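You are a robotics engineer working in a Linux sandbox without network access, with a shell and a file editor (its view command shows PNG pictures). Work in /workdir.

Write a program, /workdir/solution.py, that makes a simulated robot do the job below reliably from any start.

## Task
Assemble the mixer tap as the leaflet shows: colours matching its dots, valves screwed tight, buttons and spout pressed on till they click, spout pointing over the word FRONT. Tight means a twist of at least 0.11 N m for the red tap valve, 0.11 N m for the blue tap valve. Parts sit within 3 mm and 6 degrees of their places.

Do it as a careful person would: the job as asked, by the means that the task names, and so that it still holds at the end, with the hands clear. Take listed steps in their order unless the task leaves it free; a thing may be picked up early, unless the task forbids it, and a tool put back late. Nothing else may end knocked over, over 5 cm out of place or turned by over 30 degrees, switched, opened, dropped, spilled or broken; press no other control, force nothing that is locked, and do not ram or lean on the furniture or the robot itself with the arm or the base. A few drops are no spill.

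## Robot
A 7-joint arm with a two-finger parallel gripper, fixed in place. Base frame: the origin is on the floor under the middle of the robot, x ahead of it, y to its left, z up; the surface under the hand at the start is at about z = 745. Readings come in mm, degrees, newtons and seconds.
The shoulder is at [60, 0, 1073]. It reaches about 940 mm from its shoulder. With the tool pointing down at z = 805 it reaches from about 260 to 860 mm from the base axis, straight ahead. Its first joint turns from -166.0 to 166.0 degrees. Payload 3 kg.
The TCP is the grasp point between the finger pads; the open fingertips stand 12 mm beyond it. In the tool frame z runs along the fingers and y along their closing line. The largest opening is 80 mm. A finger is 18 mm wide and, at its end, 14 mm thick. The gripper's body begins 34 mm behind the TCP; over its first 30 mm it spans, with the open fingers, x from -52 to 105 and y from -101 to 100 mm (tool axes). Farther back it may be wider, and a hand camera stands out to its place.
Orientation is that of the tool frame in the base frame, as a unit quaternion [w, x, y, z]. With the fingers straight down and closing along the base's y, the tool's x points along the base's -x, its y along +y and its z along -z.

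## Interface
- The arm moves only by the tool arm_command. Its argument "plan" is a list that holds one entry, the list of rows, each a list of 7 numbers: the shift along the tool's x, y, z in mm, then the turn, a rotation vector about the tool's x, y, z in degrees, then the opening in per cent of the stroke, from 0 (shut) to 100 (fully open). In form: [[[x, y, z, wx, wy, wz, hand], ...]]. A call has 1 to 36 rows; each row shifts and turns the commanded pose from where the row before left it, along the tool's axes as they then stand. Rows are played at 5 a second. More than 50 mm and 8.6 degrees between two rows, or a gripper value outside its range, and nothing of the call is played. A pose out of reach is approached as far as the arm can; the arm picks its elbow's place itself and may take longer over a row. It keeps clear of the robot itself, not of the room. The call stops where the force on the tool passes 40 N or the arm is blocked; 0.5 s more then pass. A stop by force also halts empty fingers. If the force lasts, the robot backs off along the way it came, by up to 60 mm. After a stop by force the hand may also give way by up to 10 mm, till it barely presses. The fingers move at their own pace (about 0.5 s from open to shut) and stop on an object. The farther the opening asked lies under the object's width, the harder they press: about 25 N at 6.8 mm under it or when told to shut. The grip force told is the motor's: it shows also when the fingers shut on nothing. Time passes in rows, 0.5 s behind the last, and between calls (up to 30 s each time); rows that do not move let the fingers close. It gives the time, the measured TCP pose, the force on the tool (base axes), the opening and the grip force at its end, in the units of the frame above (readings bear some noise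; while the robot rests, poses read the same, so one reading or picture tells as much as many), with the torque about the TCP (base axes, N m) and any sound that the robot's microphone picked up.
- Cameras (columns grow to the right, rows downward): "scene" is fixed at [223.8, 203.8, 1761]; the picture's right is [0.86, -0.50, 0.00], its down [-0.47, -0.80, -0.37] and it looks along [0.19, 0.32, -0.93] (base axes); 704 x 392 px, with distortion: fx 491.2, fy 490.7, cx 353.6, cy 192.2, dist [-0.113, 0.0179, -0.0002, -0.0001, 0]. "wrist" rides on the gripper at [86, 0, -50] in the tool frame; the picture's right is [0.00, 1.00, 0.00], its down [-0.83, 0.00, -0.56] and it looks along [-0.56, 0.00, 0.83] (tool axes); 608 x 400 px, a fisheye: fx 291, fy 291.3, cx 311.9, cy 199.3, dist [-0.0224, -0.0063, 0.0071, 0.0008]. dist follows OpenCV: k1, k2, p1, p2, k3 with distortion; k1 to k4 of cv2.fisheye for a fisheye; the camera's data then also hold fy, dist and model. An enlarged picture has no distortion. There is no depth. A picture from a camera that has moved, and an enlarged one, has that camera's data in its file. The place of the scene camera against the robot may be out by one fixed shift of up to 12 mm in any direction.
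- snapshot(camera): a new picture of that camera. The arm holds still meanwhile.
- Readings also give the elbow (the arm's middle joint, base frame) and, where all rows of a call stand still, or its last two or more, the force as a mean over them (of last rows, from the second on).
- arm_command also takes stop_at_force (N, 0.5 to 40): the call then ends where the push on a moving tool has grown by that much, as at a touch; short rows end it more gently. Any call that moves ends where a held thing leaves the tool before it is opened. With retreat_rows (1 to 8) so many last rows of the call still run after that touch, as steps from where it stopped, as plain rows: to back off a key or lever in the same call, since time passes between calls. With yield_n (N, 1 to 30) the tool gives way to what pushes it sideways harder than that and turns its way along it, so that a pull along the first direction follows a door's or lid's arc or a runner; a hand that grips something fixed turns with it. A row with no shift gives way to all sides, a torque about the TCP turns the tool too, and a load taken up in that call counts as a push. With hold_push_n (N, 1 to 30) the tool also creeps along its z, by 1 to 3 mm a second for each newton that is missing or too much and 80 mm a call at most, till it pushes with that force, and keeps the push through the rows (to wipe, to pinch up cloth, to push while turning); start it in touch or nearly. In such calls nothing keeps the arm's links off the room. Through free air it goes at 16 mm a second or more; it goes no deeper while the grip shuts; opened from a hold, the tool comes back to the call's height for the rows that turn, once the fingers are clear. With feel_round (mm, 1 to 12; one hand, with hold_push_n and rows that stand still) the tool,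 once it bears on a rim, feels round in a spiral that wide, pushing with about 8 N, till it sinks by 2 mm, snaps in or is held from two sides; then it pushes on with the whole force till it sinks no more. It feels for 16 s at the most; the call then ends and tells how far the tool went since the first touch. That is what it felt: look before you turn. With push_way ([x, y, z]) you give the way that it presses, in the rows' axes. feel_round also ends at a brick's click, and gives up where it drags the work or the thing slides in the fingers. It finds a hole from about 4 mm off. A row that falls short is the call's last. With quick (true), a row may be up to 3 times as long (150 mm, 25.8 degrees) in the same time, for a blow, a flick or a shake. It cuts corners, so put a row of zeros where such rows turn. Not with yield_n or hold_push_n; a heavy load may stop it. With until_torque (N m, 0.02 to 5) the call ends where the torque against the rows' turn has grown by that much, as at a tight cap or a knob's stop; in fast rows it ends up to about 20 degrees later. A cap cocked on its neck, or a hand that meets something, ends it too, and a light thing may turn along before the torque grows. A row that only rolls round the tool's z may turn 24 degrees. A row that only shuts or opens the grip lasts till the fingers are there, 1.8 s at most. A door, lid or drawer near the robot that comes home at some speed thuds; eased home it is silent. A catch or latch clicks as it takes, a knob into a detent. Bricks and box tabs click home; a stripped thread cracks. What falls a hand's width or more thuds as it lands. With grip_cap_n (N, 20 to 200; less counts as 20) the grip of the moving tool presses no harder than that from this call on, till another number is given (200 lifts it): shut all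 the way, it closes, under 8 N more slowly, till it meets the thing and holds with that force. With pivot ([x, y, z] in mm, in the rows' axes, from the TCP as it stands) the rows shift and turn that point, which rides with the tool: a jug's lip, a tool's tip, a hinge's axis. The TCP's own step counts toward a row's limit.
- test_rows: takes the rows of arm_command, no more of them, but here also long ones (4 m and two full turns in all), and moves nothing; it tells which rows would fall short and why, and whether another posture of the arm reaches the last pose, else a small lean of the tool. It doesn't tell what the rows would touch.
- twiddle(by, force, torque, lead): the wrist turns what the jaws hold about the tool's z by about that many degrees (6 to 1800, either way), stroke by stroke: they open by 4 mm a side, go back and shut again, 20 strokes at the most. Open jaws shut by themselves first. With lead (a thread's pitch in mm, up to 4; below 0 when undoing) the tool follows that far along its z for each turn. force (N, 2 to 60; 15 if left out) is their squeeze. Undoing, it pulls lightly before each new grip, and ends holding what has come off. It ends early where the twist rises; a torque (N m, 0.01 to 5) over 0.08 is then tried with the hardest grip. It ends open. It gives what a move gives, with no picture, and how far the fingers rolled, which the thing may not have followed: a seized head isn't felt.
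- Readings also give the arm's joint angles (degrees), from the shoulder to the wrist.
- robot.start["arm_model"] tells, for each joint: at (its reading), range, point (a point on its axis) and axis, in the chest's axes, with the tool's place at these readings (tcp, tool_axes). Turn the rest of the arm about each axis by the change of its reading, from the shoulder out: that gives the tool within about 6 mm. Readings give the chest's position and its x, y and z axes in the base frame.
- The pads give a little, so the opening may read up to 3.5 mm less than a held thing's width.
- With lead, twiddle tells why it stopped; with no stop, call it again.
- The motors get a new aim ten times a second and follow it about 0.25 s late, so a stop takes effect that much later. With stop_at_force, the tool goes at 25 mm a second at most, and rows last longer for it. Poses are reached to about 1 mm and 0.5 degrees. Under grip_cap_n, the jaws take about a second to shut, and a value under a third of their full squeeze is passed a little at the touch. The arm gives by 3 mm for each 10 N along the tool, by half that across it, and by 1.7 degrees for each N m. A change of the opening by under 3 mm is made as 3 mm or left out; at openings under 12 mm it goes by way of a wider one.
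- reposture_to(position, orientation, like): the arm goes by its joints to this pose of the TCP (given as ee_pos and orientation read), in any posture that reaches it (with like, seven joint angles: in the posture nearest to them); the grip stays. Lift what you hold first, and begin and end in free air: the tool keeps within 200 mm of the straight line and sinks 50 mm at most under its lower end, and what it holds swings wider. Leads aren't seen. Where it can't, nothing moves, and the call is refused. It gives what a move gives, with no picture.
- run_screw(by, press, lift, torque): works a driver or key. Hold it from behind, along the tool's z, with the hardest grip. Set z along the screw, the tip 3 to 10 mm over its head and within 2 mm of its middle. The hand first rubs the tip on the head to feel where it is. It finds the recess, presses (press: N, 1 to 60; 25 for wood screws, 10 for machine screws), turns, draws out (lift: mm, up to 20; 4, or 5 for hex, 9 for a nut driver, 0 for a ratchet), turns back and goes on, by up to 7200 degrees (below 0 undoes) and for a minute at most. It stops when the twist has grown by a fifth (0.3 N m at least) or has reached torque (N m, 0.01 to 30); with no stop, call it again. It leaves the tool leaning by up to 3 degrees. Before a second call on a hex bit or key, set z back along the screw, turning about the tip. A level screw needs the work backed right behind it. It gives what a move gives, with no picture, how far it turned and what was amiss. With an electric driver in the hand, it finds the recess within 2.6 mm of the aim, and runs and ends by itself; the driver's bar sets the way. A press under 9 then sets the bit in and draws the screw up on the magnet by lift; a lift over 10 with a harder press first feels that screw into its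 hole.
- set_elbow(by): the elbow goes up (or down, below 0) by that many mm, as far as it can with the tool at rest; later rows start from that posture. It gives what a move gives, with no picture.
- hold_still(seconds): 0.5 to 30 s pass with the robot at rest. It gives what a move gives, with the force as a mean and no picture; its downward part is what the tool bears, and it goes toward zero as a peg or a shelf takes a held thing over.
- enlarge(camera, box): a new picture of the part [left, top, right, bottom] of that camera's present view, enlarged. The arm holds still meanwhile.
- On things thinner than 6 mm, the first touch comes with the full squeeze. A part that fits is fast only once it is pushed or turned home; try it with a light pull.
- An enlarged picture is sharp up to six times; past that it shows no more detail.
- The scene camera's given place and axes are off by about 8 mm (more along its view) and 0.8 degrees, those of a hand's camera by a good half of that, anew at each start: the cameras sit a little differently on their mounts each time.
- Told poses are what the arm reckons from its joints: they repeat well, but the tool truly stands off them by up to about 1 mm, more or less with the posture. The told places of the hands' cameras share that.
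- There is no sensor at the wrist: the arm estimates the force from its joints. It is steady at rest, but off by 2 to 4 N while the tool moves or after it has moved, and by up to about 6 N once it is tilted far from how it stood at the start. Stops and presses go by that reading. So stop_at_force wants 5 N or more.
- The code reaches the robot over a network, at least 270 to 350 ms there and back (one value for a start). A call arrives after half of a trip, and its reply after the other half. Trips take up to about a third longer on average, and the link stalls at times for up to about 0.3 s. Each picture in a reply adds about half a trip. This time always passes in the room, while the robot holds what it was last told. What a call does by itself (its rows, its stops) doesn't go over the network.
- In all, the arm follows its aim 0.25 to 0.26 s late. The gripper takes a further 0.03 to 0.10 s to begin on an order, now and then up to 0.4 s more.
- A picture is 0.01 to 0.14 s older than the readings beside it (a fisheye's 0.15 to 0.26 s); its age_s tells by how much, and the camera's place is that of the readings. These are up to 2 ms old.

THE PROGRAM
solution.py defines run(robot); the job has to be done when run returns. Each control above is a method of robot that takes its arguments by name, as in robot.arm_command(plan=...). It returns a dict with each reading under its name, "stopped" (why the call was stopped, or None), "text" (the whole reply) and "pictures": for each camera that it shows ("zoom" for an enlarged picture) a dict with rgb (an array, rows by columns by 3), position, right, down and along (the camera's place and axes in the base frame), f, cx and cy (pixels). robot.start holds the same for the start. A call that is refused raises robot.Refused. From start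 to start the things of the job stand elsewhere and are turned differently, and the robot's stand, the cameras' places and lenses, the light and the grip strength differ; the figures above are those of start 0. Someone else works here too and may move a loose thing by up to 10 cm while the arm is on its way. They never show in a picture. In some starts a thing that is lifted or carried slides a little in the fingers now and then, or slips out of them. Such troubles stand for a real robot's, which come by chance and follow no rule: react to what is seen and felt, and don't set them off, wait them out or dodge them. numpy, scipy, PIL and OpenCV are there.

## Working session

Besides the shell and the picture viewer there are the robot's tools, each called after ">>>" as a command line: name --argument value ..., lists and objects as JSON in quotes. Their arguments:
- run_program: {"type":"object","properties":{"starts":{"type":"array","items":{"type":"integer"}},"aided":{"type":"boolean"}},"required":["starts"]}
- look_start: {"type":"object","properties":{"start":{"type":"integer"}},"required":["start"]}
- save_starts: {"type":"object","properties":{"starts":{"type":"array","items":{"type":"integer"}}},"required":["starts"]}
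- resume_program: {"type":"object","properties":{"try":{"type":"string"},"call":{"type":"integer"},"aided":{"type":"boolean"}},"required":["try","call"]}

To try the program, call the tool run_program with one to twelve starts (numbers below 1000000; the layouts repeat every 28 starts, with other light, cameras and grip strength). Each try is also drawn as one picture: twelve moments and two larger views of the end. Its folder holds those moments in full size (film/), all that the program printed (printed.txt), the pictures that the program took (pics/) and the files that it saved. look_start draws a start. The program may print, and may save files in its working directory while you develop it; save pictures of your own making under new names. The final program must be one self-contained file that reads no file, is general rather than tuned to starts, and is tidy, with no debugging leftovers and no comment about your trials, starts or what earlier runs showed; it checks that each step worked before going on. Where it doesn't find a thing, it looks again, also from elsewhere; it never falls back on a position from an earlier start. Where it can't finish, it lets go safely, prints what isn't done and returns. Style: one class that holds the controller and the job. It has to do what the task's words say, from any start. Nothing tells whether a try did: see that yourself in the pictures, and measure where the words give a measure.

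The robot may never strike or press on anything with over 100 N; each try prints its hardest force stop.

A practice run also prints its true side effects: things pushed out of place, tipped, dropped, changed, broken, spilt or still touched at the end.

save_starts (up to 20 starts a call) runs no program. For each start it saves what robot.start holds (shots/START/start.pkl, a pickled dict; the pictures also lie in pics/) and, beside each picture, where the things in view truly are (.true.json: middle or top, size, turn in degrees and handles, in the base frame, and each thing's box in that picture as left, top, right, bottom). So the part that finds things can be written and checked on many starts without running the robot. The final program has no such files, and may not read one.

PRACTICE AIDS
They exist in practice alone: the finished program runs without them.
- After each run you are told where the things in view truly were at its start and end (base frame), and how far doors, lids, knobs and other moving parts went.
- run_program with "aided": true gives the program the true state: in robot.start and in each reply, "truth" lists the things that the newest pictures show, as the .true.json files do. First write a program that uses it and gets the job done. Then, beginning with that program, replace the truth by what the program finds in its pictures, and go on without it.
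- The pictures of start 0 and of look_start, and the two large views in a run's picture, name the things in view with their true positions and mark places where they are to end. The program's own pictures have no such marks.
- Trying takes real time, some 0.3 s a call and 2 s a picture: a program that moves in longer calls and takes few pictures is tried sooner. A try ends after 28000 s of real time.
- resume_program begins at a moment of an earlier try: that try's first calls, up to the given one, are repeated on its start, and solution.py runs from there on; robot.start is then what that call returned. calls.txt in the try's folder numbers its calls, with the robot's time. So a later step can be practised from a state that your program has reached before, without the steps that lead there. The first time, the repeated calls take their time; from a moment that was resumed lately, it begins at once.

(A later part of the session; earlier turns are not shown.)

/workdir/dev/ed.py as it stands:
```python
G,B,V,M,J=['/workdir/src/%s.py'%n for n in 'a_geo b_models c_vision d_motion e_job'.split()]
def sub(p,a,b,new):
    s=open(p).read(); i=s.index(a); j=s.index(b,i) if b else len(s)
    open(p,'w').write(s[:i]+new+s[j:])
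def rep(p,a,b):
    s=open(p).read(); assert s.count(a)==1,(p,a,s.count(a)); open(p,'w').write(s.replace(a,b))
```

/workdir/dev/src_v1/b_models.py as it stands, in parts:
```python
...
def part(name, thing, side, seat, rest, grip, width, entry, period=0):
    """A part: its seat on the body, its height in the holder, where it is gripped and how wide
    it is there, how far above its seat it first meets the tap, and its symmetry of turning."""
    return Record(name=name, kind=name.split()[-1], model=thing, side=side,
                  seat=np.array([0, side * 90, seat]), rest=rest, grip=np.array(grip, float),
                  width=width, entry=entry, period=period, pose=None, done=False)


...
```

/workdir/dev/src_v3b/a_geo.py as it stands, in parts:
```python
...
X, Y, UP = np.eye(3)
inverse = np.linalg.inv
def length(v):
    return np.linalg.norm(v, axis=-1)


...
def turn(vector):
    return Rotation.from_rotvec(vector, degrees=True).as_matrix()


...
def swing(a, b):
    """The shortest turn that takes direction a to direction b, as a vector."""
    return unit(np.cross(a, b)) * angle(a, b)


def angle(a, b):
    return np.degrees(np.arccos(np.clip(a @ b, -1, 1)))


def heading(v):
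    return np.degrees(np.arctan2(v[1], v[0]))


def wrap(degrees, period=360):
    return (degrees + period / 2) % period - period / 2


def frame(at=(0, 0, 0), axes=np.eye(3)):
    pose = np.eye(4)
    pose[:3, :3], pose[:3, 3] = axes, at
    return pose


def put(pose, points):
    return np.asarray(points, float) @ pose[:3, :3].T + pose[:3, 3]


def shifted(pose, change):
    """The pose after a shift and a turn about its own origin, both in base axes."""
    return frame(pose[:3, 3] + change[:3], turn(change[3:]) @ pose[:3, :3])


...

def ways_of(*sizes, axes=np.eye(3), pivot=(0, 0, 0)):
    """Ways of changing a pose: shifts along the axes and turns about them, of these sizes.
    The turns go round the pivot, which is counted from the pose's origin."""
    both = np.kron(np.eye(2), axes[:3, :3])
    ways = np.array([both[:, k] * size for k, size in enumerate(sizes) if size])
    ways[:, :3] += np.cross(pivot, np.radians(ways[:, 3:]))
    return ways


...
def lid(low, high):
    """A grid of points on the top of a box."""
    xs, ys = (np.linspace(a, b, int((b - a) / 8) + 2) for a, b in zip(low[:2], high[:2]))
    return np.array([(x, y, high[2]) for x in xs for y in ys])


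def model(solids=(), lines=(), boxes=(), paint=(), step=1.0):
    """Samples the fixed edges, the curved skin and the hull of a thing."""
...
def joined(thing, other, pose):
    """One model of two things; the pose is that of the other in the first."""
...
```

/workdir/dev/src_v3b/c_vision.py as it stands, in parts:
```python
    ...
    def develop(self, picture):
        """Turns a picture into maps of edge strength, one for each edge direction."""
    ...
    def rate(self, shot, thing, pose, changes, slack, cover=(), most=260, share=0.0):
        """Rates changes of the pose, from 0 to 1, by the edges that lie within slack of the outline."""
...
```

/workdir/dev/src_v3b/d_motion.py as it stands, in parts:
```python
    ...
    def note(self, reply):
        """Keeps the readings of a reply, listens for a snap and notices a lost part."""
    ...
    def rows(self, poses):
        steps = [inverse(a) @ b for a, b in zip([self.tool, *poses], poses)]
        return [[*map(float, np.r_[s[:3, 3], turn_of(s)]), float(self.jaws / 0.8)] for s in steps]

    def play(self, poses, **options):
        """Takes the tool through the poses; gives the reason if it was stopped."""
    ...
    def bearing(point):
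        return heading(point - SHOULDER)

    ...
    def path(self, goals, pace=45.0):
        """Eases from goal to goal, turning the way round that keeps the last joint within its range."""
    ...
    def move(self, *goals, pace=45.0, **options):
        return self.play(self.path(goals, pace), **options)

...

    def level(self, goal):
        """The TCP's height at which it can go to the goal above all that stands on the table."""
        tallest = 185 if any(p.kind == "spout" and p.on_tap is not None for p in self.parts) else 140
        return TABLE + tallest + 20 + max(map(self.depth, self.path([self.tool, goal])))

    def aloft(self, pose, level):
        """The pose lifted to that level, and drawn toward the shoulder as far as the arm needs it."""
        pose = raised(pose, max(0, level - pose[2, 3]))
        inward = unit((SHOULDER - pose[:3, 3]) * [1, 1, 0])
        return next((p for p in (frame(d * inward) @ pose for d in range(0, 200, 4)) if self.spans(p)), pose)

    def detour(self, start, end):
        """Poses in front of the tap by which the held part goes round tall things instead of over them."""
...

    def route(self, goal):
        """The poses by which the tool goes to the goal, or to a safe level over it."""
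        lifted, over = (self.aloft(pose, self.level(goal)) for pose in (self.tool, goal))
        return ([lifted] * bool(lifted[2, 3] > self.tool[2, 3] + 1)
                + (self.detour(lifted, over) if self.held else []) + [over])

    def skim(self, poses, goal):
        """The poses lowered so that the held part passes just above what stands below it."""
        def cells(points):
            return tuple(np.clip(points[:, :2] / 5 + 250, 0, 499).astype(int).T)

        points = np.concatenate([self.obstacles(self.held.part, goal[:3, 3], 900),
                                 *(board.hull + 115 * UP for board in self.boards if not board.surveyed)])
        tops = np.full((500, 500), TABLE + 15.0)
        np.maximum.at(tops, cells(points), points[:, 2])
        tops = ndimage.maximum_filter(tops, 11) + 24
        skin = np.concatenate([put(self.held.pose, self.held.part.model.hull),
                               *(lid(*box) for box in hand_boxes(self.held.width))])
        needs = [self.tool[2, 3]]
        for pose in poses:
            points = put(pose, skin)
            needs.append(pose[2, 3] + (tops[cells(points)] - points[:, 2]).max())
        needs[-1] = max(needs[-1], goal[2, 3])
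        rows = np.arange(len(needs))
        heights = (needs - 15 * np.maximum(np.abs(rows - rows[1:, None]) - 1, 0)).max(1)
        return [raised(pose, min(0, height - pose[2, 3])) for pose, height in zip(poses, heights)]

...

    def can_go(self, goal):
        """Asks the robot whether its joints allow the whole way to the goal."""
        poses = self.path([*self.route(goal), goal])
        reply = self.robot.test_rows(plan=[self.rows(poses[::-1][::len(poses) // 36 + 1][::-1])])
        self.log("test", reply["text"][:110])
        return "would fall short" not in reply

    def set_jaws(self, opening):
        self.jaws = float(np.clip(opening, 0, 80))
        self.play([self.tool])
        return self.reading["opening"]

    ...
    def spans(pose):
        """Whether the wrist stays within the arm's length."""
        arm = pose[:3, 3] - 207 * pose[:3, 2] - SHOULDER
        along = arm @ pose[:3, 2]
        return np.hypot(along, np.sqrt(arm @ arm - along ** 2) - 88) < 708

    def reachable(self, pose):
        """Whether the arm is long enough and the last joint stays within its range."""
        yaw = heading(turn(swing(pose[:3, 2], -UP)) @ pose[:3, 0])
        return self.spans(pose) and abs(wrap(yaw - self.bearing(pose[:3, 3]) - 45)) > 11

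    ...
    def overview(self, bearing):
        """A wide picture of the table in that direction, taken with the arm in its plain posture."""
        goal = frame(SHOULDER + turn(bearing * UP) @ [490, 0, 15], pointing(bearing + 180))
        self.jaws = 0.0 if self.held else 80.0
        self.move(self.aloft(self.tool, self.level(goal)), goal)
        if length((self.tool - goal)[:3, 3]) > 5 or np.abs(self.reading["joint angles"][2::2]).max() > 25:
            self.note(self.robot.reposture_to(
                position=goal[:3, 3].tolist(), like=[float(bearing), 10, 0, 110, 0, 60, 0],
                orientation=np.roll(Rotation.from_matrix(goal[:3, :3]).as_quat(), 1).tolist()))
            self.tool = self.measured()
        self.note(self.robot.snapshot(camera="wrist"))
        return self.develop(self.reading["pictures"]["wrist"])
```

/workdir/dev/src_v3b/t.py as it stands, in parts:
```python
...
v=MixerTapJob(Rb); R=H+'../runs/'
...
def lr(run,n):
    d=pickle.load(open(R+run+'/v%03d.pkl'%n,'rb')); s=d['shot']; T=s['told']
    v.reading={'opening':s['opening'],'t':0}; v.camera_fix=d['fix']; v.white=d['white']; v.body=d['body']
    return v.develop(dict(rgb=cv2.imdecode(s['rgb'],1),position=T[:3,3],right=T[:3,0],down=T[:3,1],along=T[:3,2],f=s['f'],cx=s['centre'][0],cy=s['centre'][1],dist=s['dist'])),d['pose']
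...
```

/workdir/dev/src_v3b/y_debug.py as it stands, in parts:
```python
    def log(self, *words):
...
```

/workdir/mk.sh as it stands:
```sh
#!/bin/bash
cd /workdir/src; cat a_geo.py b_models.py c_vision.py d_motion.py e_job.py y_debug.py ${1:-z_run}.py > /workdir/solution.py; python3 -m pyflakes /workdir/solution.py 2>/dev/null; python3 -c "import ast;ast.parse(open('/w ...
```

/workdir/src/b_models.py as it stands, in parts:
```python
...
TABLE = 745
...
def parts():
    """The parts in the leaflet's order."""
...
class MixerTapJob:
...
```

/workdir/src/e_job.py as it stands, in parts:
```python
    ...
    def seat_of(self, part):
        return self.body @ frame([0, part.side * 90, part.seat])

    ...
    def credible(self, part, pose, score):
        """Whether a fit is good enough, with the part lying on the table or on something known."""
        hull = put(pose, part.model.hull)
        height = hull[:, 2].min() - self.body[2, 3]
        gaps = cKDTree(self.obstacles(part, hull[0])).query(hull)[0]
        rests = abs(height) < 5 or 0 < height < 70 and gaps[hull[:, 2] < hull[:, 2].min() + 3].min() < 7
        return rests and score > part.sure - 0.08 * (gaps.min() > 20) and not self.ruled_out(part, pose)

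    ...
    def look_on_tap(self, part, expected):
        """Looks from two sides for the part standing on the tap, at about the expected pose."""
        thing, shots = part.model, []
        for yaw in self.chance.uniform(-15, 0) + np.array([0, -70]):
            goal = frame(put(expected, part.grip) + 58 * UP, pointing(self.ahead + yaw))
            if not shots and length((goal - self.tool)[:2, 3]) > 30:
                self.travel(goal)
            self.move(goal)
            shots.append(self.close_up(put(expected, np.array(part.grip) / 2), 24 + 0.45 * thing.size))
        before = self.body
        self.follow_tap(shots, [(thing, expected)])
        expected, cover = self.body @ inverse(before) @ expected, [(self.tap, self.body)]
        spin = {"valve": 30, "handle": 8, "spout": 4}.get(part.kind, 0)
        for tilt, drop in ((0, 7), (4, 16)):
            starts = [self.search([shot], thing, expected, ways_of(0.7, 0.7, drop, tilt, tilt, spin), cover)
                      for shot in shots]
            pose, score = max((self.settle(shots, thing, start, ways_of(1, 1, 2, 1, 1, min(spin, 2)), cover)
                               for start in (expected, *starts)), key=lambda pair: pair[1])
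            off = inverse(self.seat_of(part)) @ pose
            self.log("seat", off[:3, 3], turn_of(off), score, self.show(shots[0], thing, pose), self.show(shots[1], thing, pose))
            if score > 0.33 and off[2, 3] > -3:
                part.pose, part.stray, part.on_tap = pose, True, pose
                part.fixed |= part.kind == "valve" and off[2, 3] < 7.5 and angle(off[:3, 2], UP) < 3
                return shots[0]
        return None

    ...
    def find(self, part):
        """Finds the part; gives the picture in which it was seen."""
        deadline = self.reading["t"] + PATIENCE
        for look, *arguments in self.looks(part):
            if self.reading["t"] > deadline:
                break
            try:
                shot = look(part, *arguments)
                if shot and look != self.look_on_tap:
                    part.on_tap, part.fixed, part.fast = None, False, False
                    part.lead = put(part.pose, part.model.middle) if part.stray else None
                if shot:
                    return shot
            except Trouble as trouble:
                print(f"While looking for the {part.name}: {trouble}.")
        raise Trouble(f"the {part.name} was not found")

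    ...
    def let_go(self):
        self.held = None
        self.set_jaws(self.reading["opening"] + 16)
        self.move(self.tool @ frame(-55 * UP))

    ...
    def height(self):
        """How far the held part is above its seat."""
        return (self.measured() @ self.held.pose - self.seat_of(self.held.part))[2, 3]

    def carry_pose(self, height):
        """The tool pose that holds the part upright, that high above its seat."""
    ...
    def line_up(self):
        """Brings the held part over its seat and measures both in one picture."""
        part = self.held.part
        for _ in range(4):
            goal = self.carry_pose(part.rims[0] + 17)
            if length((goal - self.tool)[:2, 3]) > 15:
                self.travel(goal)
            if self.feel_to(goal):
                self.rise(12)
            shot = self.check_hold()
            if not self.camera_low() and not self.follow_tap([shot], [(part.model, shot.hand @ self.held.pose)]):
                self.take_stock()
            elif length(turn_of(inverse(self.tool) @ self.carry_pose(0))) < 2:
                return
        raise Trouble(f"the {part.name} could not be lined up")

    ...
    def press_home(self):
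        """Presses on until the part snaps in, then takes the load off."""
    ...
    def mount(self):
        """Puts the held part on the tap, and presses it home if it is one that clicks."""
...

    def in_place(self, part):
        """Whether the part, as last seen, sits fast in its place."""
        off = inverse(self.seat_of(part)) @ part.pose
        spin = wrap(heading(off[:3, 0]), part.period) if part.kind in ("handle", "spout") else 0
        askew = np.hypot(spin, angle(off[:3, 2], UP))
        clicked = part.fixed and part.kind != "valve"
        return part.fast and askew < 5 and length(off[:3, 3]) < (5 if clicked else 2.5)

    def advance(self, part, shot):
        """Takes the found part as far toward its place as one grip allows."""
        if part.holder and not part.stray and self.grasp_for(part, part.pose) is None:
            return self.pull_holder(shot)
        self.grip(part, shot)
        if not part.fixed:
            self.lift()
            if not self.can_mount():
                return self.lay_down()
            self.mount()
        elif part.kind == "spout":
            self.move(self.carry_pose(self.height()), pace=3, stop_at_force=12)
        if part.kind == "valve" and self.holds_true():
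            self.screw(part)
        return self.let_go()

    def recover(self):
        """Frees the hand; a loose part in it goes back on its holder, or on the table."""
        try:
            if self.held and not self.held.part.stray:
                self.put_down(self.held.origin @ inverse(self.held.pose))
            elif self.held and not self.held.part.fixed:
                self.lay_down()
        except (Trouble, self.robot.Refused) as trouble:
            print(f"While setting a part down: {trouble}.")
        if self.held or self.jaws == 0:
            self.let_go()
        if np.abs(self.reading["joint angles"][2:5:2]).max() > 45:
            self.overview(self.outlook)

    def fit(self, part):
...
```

```bash
cd /workdir; cp -r src dev/src_v3c; cat > /tmp/e.py <<'EOF'
exec(open('/workdir/dev/ed.py').read())
rep(G,'def ways_of(','''def plumb(tool):
    """The tool pose with its lean taken out."""
    return shifted(tool, np.r_[0, 0, 0, swing(tool[:3, 2], -UP)])


def ways_of(''')
rep(M,'''        yaw = heading(turn(swing(pose[:3, 2], -UP)) @ pose[:3, 0])
        return self.spans(pose) and abs(wrap(yaw - self.bearing(pose[:3, 3]) - 45)) > 11''',
'''        return self.spans(pose) and abs(wrap(heading(plumb(pose)[:3, 0]) - self.bearing(pose[:3, 3]) - 45)) > 11''')
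sub(M,'    def level(self, goal):','    def aloft(','''    def level(self, *goals):
        """The TCP's height at which it can go through the goals above all that stands on the table."""
        tallest = 185 if any(p.kind == "spout" and p.on_tap is not None for p in self.parts) else 140
        return TABLE + tallest + 20 + max(map(self.depth, self.path([self.tool, *goals])))

''')
sub(M,'    def route(self, goal):','    def skim(','''    def route(self, goal):
        """The poses by which the tool goes to the goal, or to a safe level over it. With a part in it,
        the hand makes large turns only while it points down, since a leaning wrist would wind up."""
        start, end = plumb(self.tool), plumb(goal)
        winds = (self.held and angle(start[:3, 0], end[:3, 0]) > 60
                 and max(angle(pose[:3, 2], -UP) for pose in (self.tool, goal)) > 30)
        goals = [start, end, goal] if winds else [goal]
        level = self.level(*goals)
        poses = [self.aloft(pose, level) for pose in (self.tool, *goals)]
        half = len(poses) // 2
        poses[half:half] = self.detour(poses[half - 1], poses[half]) if self.held else []
        return poses[bool(poses[0][2, 3] < self.tool[2, 3] + 1):]

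''')
sub(M,'    def can_go(self, goal):','    def set_jaws(','''    def allowed(self, *goals):
        """Asks the robot whether its joints allow the way through the goals."""
        poses = self.path(goals)
        reply = self.robot.test_rows(plan=[self.rows(poses[::-1][::len(poses) // 36 + 1][::-1])])
        self.log("test", reply["text"][:110])
        return "would fall short" not in reply

    def can_go(self, goal):
        return self.allowed(*self.route(goal), goal)

    def climb(self):
        """Gets the tool high enough for a change of posture, leaning it as the joints need."""
        leans = [turn(yaw * UP) @ X * lean for lean in (0, 10, 20, 30) for yaw in range(0, 360, 45 if lean else 360)]
        for _ in range(8):
            if self.tool[2, 3] < TABLE + 335:
                goals = (self.aloft(shifted(self.tool, np.r_[0, 0, 50, lean]), 0) for lean in leans)
                self.move(next(filter(self.allowed, goals), self.tool), pace=15)

''')
rep(M,'''> 25:
            self.note(self.robot.reposture_to(''','''> 25:
            self.climb()
            self.note(self.robot.reposture_to(''')
rep(M,'''        return self.develop(self.reading["pictures"]["wrist"])''','''        return self.develop(self.reading["pictures"]["wrist"])

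    def straighten(self):
        """Brings the arm back to its plain posture if the elbow or the wrist has swung far out."""
        if np.abs(self.reading["joint angles"][2:5:2]).max() > 50:
            self.overview(self.outlook)''')
rep(J,'''        if np.abs(self.reading["joint angles"][2:5:2]).max() > 45:
            self.overview(self.outlook)
''','')
rep(J,'''            try:
                shot = look(part, *arguments)
                if shot and look != self.look_on_tap:
                    part.on_tap, part.fixed, part.fast = None, False, False
''','''            try:
                self.straighten()
                shot = look(part, *arguments)
                if shot and look != self.look_on_tap:
                    off = inverse(self.seat_of(part)) @ part.pose
                    seated = length(off[:2, 3]) < 5 and angle(off[:3, 2], UP) < 8
                    part.on_tap = part.pose if seated else None
                    part.fixed, part.fast = part.fixed and seated, part.fast and seated
''')
rep(J,'''        for tilt, drop in ((0, 7), (4, 16)):
''','''        for tilt, drop in ((0, 7), (4, 16)):
            if tilt and part.kind == "spout":
                expected = max((expected @ frame(axes=turn(yaw * UP)) for yaw in range(0, 360, 4)), key=lambda pose: sum(
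                    self.rate(shot, thing, pose, np.zeros((1, 6)), 2.5, cover, share=0.4) for shot in shots))
''')
rep(J,'rests = abs(height) < 5 or 0 < height < 70 and gaps[hull[:, 2] < hull[:, 2].min() + 3].min() < 7',
 '''rests = (abs(height) < max(5, part.model.size / 18)
                 or 0 < height < 70 and gaps[hull[:, 2] < hull[:, 2].min() + 3].min() < 7)''')
rep(J,'''        for _ in range(4):
            goal = self.carry_pose(part.rims[0] + 17)''','''        for leeway in (2, 2.5, 3, 4):
            goal = self.carry_pose(part.rims[0] + 17)''')
rep(J,'self.carry_pose(0))) < 2:','self.carry_pose(0))) < leeway:')
rep(J,'''            self.move(self.carry_pose(self.height()), pace=3, stop_at_force=12)
''','''            self.swivel()
''')
rep(J,'''    def in_place(self, part):''','''    def swivel(self):
        """Turns the gripped spout in its socket until it points to the front."""
        seat = self.seat_of(self.held.part)
        spin = wrap(self.ahead - heading((self.tool @ self.held.pose)[:3, 0]))
        self.play([seat @ frame(axes=turn(yaw * UP)) @ inverse(seat) @ self.tool
                   for yaw in np.linspace(0, spin, int(abs(spin) / 3) + 2)], stop_at_force=18)

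    def in_place(self, part):''')
EOF
python3 /tmp/e.py; ./mk.sh z_dbg; python3 dev/lint.py; cd src; python3 /tmp/a.py | grep -v "^   "
cat > /tmp/p.py <<'EOF'
exec(open('/workdir/src/t.py').read())
for run,ns in (('030_start113',(118,119)),('030_start106',(26,))):
  for n in ns:
    s,pose=lr(run,n); print(run,n,'hand',s.hand.round(4).tolist(),'\npose',pose.round(4).tolist(),'\nbody',v.body.round(4).tolist(),v.camera_fix.round(3).tolist())
EOF
python3 /tmp/p.py
```

```text
unknown self. set()
unused methods set()
unused attrs set()
undefined set()
unused top set()
long lines [1012, 1574, 1578, 1592, 1593]
red valve 19 max step 33.4 6.7 0.01 end 7
blue valve 41 max step 33.2 3.5 0.02 end 28
red side's shroud 19 max step 31.9 2.6 0.01 end 7
blue side's shroud 43 max step 32.7 2.3 0.02 end 7
red side's handle 38 max step 32.7 7.2 0.02 end 7
blue side's handle 39 max step 32.7 7.8 0.02 end 7
red button 22 max step 32.7 2.3 0.02 end 5
blue button 44 max step 31.9 2.3 0.02 end 5
spout 34 max step 32.6 0.8 0.02 end 7
030_start113 118 hand [[-0.157, 0.9715, -0.1778, 647.8528], [0.6395, 0.2372, 0.7313, 101.3058], [0.7526, 0.0011, -0.6585, 813.8729], [0.0, 0.0, 0.0, 1.0]] 
pose [[0.9714, 0.0231, 0.2363, 636.7039], [0.2372, -0.051, -0.9701, 146.3737], [-0.0103, 0.9984, -0.055, 760.4339], [0.0, 0.0, 0.0, 1.0]] 
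body [[0.7089, -0.7053, 0.0, 537.3822], [0.7053, 0.7089, 0.0, 401.9624], [0.0, 0.0, 1.0, 746.0577], [0.0, 0.0, 0.0, 1.0]] [-1.047, 1.066, -6.059, -0.353, 0.102, -0.124]
030_start113 119 hand [[-0.7262, 0.0926, 0.6812, 530.7012], [0.0656, 0.9957, -0.0654, 402.5446], [-0.6843, -0.0028, -0.7292, 898.4645], [0.0, 0.0, 0.0, 1.0]] 
pose [[0.0534, -0.9985, 0.0157, 538.6936], [0.9986, 0.0534, 0.0012, 402.2698], [-0.002, 0.0156, 0.9999, 850.9736], [0.0, 0.0, 0.0, 1.0]] 
body [[0.7089, -0.7053, 0.0, 537.3822], [0.7053, 0.7089, 0.0, 401.9624], [0.0, 0.0, 1.0, 746.0577], [0.0, 0.0, 0.0, 1.0]] [-1.047, 1.066, -6.059, -0.353, 0.102, -0.124]
030_start106 26 hand [[0.5428, -0.5698, 0.617, 458.9667], [-0.3712, -0.8218, -0.4323, 339.1644], [0.7534, 0.0057, -0.6576, 811.3523], [0.0, 0.0, 0.0, 1.0]] 
pose [[-0.5707, -0.0438, -0.82, 472.2279], [-0.8211, 0.0281, 0.57, 330.0103], [-0.0019, 0.9986, -0.052, 756.7684], [0.0, 0.0, 0.0, 1.0]] 
body [[0.7077, -0.7065, 0.0, 607.7696], [0.7065, 0.7077, 0.0, 403.5539], [0.0, 0.0, 1.0, 745.5464], [0.0, 0.0, 0.0, 1.0]] [2.27, 4.19, -6.061, -0.622, 0.621, 0.32]
```

```bash
cd /workdir; python3 - <<'EOF'
exec(open('/workdir/dev/ed.py').read())
rep(J,'''                expected = max((expected @ frame(axes=turn(yaw * UP)) for yaw in range(0, 360, 4)), key=lambda pose: sum(
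''','''                swivelled = (expected @ frame(axes=turn(yaw * UP)) for yaw in range(0, 360, 4))
                expected = max(swivelled, key=lambda pose: sum(
''')
EOF
cat > src/z_exp.py <<'EOF'


class Spy:
    def __init__(self, robot):
        self.inner, self.start, self.Refused, self.truth = robot, robot.start, robot.Refused, None

    def __getattr__(self, name):
        def call(**k):
            r = getattr(self.inner, name)(**k)
            for line in r.get("text", "").splitlines():
                if line.startswith(("heard", "out of reach")) or (line.startswith("stopped") and "as much as was asked" not in line):
                    print("       !!", r.get("t"), name, line[:130], r.get("ee_pos"), r.get("force"), r.get("opening"), r.get("joint angles"), file=open("log.txt", "a"))
            if name in ("arm_command", "reposture_to"):
                print("       ..", r.get("t"), name, r.get("ee_pos"), r.get("force"), r.get("joint angles"), file=open("log.txt", "a"))
            return r
        return call


def run(robot):
    robot.start = {**robot.start, **robot.snapshot(camera="wrist")}
    j = MixerTapJob(Spy(robot))
    j.body = frame([537.3822, 401.9624, 746.0577], turn(44.854 * UP))
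    j.ahead, j.outlook = 44.854, j.bearing(j.body[:3, 3])
    j.camera_fix = np.array([-1.047, 1.066, -6.059, -0.353, 0.102, -0.124])
    for p in j.parts[:-1]:
        p.done = True
        j.tap = joined(j.tap, p.model, frame([0, p.side * 90, p.seat]))
    part = j.parts[-1]
    part.stray = True
    if robot.start["opening"] < 25:
        j.jaws = 0
        pose = frame([636.7, 147, 761], Rotation.from_matrix([[0.9714, 0.0231, 0.2363], [0.2372, -0.051, -0.9701], [-0.0103, 0.9984, -0.055]]).as_matrix())
        hand = frame([530.7012, 402.5446, 898.4645], Rotation.from_matrix([[-0.7262, 0.0926, 0.6812], [0.0656, 0.9957, -0.0654], [-0.6843, -0.0028, -0.7292]]).as_matrix())
        seen = frame([538.6936, 402.2698, 850.9736], Rotation.from_matrix([[0.0534, -0.9985, 0.0157], [0.9986, 0.0534, 0.0012], [-0.002, 0.0156, 0.9999]]).as_matrix())
        j.held = Record(part=part, pose=inverse(hand) @ seen, origin=pose, width=21.6, rough=False)
        j.boards = [Record(at=np.array([786, 222, 772.]), hull=put(frame([786, 222, 772], turn(-45 * UP)), lid(np.array([-100, -95, 0]), np.array([100, 95, 0]))), surveyed=True)]
        j.mount()
        j.let_go()
    else:
        j.jaws = robot.start["opening"]
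        part.on_tap = j.seat_of(part)
    j.straighten()
    j.first_views = {}
    j.fit(part)
    print("done", part.done)
EOF
./mk.sh z_exp
```

```text
(no output)
```

>>> resume_program --try "030_start113" --call 351

```text
start 113: the program ran to its end; ended at 1267 s after 52 calls; force stops 0; side effects: none; picture: runs/031_start113/film.png
truly, at the start (base frame, mm): tap shroud middle [294.0, 686.0, 784.0], turned -38.0 degrees; cross handle middle [782.0, 150.0, 781.0], turned -41.0 degrees; tap shroud middle [232.0, 736.0, 784.0], turned -38.0 degrees; cross handle middle [845.0, 222.0, 781.0], turned -41.0 degrees; red tap valve middle [254.0, 635.0, 788.0], turned -38.0 degrees; red index button middle [269.0, 783.0, 778.0], turned -38.0 degrees; blue tap valve middle [191.0, 685.0, 788.0], turned -38.0 degrees; blue index button middle [332.0, 733.0, 778.0], turned -38.0 degrees; tap spout middle [749.0, 257.0, 819.0], turned -41.0 degrees
truly, at the end (base frame, mm): tap shroud middle [600.0, 339.0, 820.0], turned -63.0 degrees; cross handle middle [474.0, 466.0, 842.0], turned 44.0 degrees; tap shroud middle [474.0, 467.0, 820.0], turned -61.0 degrees; cross handle middle [600.0, 338.0, 842.0], turned 134.0 degrees; red index button middle [474.0, 466.0, 858.0], turned -61.0 degrees; blue index button middle [600.0, 338.0, 858.0], turned -50.0 degrees; tap spout middle [490.0, 355.0, 862.0], turned -45.0 degrees; tap body middle [537.0, 402.0, 780.0], turned -45.0 degrees; mixer tap leaflet middle [655.0, 640.0, 878.0], turned -47.0 degrees; spout holder middle [781.0, 227.0, 781.0], turned -46.0 degrees
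truly, parts that move: vice handle turns from 0 (shut) to 4900 (open) degrees: 0 at the start, 0 to 0 on the way, 0 at the end; vice jaw slides from -2 (shut) to 55 (open) mm: -2 at the start, -2 to -2 on the way, -2 at the end
done True
```

```bash
cd /workdir; ls -la --time-style=full-iso runs/031_start113/ | awk '{print $7,$9}' | sort | sed -n '1,6p;$p'; sed -E 's/(-?[0-9]{3})\.[0-9]+/\1/g; s/, /,/g' runs/031_start113/log.txt | cut -c1-170
```

```text
 
00:00:00.000000000 calls.txt
00:00:00.000000000 film.png
03:32:10.112124257 ..
03:32:10.118765240 solution.py
03:51:53.213955555 v001.jpg
03:55:25.164183098 .
       .. 1159 arm_command [470,343,878] [-1.6,-1.4,-2.5] [24.0,15.9,15.6,130,-7.8,34.9,51.4]
       .. 1162 arm_command [530,403,922] [-0.7,-0.7,-3.8] [51.4,18.7,-7.9,122,-76.8,30.7,116]
       .. 1164 arm_command [530,402,897] [-1.4,-0.7,-2.7] [67.6,23.6,-25.6,122,-74.0,24.3,118]
1164 held [26.59,0.61,40.01] was [26.68,0.6,40.09] [-0.03,-0.11,0.05] 0.52 v001
1164 aside [-1.28,-0.23] 34.17
       .. 1166 arm_command [529,402,890] [-1.8,-0.6,-1.8] [74.8,26.1,-33.4,122,-71.4,21.0,118]
1168 aside [0.14,-0.13] 26.35
       .. 1169 arm_command [529,402,883] [-1.7,-0.1,-2.9] [77.2,27.9,-36.1,122,-70.3,19.4,118]
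1169 aside [-0.66,0.3] 19.95
       .. 1172 arm_command [528,402,864] [-2.4,1.5,-2.9] [84.1,33.6,-43.7,122,-66.1,14.2,118]
1172 lower 1.25 [-2.4,1.5,-2.9]
       .. 1174 arm_command [528,402,865] [-3.4,0.8,-1.4] [84.2,33.5,-43.9,122,-66.2,14.1,118]
       .. 1175 arm_command [489,406,904] [-1.6,-0.7,-1.0] [99.7,28.4,-55.4,129,-57.2,15.8,111]
       .. 1180 arm_command [436,317,1087] [0.6,-0.9,-0.5] [108,-23.4,-62.6,126,-22.6,66.8,17.8]
       .. 1183 reposture_to [434,315,1087] [-0.9,-0.3,-0.4] [39.6,-10.6,0.6,128,-0.1,62.5,-0.1]
       .. 1185 arm_command [435,314,1088] [-2.1,0.1,0.4] [39.5,-10.4,0.4,127,0.3,62.9,-0.1]
1185 body [[[562,423,751],0.14],[[546,408,747],0.16],[[550,415,738],0.21],[[536,400,746],0.35]]
1185 stock [0.04,-0.82,0.0] -0.78 0.35 v002
1185 boards [[[779,225,772],0],[[260,703,772],0]]
       .. 1203 arm_command [534,348,978] [-0.3,-2.5,0.2] [33.6,13.0,2.7,115,-0.5,51.4,-175]
       .. 1204 arm_command [534,348,978] [-0.4,-2.5,0.2] [33.7,12.9,2.7,116,-0.5,51.3,-175]
       .. 1207 arm_command [534,348,978] [1.2,-1.7,0.9] [42.3,12.9,-6.3,116,2.2,51.3,-106]
1207 target [0.25,-0.16,0.0] 0.33 v003
1207 seat [-0.13,-0.03,-0.68] [1.25,-2.42,38.31] 0.57 v004 v005
1207 test every row is in reach
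       .. 1217 arm_command [531,343,963] [-0.5,-0.5,0.7] [46.3,13.3,-10.6,118,3.7,48.5,-49.5]
       .. 1218 arm_command [531,343,963] [-0.5,-0.3,0.7] [46.2,13.3,-10.6,118,3.7,48.6,-49.6]
1218 near [0.31,0.54,0.29] 0.6 v006
1218 both [537,401,815] 83.13 [0.0,-0.05,1.0] 0.55
1218 test every row is in reach
       .. 1223 arm_command [530,343,916] [-0.4,0.5,1.3] [45.5,17.7,-9.7,119,4.8,42.7,-50.3]
       .. 1224 arm_command [530,343,916] [-0.3,0.5,1.4] [45.5,17.7,-9.7,119,4.8,42.7,-50.3]
1224 width 21.3 lean 0.0 yaw -141 
       .. 1227 arm_command [530,342,941] [0.3,-0.8,-4.9] [45.4,15.0,-9.7,119,3.9,45.8,-49.8]
       .. 1231 arm_command [499,363,960] [0.2,-0.3,-3.2] [54.1,12.9,-14.9,118,3.8,51.4,-7.7]
       .. 1232 arm_command [499,363,954] [-0.5,-1.0,-0.7] [53.9,13.6,-14.7,119,4.0,50.7,-7.9]
1232 held [-60.88,0.87,100] was [-58.84,0.67,100] [0.04,-0.59,0.07] 0.52 v007
1232 target [-0.18,-0.14,0.0] 0.43 v008
1232 aside [-1.11,-2.26] 34.85
       .. 1236 arm_command [497,361,945] [-0.2,-2.4,1.5] [53.8,14.0,-14.6,119,4.2,49.4,-8.0]
1237 aside [0.39,-0.06] 26.55
       .. 1239 arm_command [498,361,939] [0.0,-1.5,-1.2] [53.6,14.7,-14.5,120,4.4,48.6,-8.2]
1239 aside [-0.21,0.04] 20.45
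       .. 1241 arm_command [498,361,937] [-0.9,-0.4,-2.6] [53.4,14.8,-14.3,120,4.5,48.2,-8.4]
1241 lower 18.09 [-0.9,-0.4,-2.6]
       .. 1245 arm_command [498,361,920] [-1.6,1.3,-1.8] [53.1,16.5,-13.9,120,5.0,46.3,-8.6]
1245 lower 1.75 [-1.6,1.3,-1.8]
       .. 1247 arm_command [498,361,918] [-0.8,1.3,-0.6] [53.1,16.7,-13.8,120,5.1,46.0,-8.8]
1247 press -0.61 [-0.8,1.3,-0.6] False
       .. 1248 arm_command [498,362,917] [-1.7,-0.6,1.1] [53.0,16.8,-13.8,120,5.1,45.8,-8.7]
1248 press -1.41 [-1.7,-0.6,1.1] False
       .. 1249 arm_command [498,361,917] [-2.9,-1.9,5.1] [53.0,16.8,-13.8,120,5.1,45.7,-8.7]
1249 press -1.51 [-2.9,-1.9,5.1] False
       .. 1250 arm_command [498,361,917] [-4.2,-3.1,9.1] [53.0,16.8,-13.7,120,5.1,45.6,-8.7]
1250 press -1.81 [-4.2,-3.1,9.1] False
       .. 1252 arm_command [498,361,916] [-5.8,-4.6,13.3] [53.0,16.8,-13.7,120,5.2,45.4,-8.8]
1252 press -2.36 [-5.8,-4.6,13.3] False
       !! 1253 arm_command heard: snap [498,361,916] [-2.5,-1.6,15.6] 21.3 [53.0,17.0,-13.7,120,5.1,45.6,-8.7]
       .. 1253 arm_command [498,361,916] [-2.5,-1.6,15.6] [53.0,17.0,-13.7,120,5.1,45.6,-8.7]
1253 press -3.05 [-2.5,-1.6,15.6] True
       .. 1254 arm_command [498,362,916] [1.5,1.9,0.6] [53.0,17.0,-13.6,120,4.9,45.8,-8.5]
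       .. 1256 arm_command [498,363,916] [0.0,-0.5,0.4] [52.9,17.1,-13.6,120,5.0,45.9,-8.6]
       .. 1257 arm_command [500,362,971] [-0.4,0.5,-0.6] [52.8,12.1,-13.7,118,3.1,52.9,-7.4]
       .. 1263 arm_command [499,363,974] [-0.3,1.8,0.8] [39.7,10.2,-0.1,120,-0.2,49.3,-171]
       .. 1266 arm_command [499,363,973] [0.1,-2.0,1.6] [43.6,10.4,-4.0,120,0.6,49.1,-102]
1266 target [0.07,0.22,0.0] 0.42 v009
1266 seat [0.25,-0.12,-1.97] [-0.07,-0.19,-0.04] 0.52 v010 v011
1266 DONE spout 166 MB
```

```bash
cd /workdir; python3 - <<'EOF'
s=open('/workdir/src/z_exp.py').read()
s=s.replace('''        j.mount()
        j.let_go()
''','''        def old_route(goal):
            lifted, over = (j.aloft(pose, j.level(goal)) for pose in (j.tool, goal))
            return [lifted] * bool(lifted[2, 3] > j.tool[2, 3] + 1) + (j.detour(lifted, over) if j.held else []) + [over]
        j.route = old_route
        j.mount()
        del j.route
        j.log("pressed", j.press_home())
        j.let_go()
        part.on_tap, part.fixed, part.fast = j.seat_of(part), False, False
''')
open('/workdir/src/z_exp.py','w').write(s)
EOF
./mk.sh z_exp
```

```text
(no output)
```

>>> resume_program --try "030_start113" --call 351

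```text
start 113: the program crashed; ended at 1771 s after 256 calls; force stops 0; side effects: none; picture: runs/032_start113/film.png
truly, at the start (base frame, mm): tap shroud middle [294.0, 686.0, 784.0], turned -38.0 degrees; cross handle middle [782.0, 150.0, 781.0], turned -41.0 degrees; tap shroud middle [232.0, 736.0, 784.0], turned -38.0 degrees; cross handle middle [845.0, 222.0, 781.0], turned -41.0 degrees; red tap valve middle [254.0, 635.0, 788.0], turned -38.0 degrees; red index button middle [269.0, 783.0, 778.0], turned -38.0 degrees; blue tap valve middle [191.0, 685.0, 788.0], turned -38.0 degrees; blue index button middle [332.0, 733.0, 778.0], turned -38.0 degrees; tap spout middle [749.0, 257.0, 819.0], turned -41.0 degrees
truly, at the end (base frame, mm): tap shroud middle [526.0, 294.0, 820.0], turned -87.0 degrees; cross handle middle [465.0, 463.0, 842.0], turned 18.0 degrees; tap shroud middle [465.0, 463.0, 820.0], turned -87.0 degrees; cross handle middle [525.0, 294.0, 842.0], turned 111.0 degrees; red index button middle [465.0, 463.0, 858.0], turned -86.0 degrees; blue index button middle [525.0, 294.0, 858.0], turned -75.0 degrees; tap spout middle [464.0, 320.0, 862.0], turned -28.0 degrees; tap body middle [495.0, 379.0, 780.0], turned -70.0 degrees; mixer tap leaflet middle [655.0, 640.0, 878.0], turned -47.0 degrees; spout holder middle [781.0, 227.0, 781.0], turned -46.0 degrees
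Trying again: the spout did not come free.
Trying again: the spout is not where it was seen.
Traceback (most recent call last):
  File "solution.py", line 1631, in run
    j.fit(part)
    ~~~~~^^^^^^
  File "solution.py", line 1540, in fit
    raise Trouble(f"the {part.name} could not be fitted")
<run_path>.Trouble: the spout could not be fitted
```

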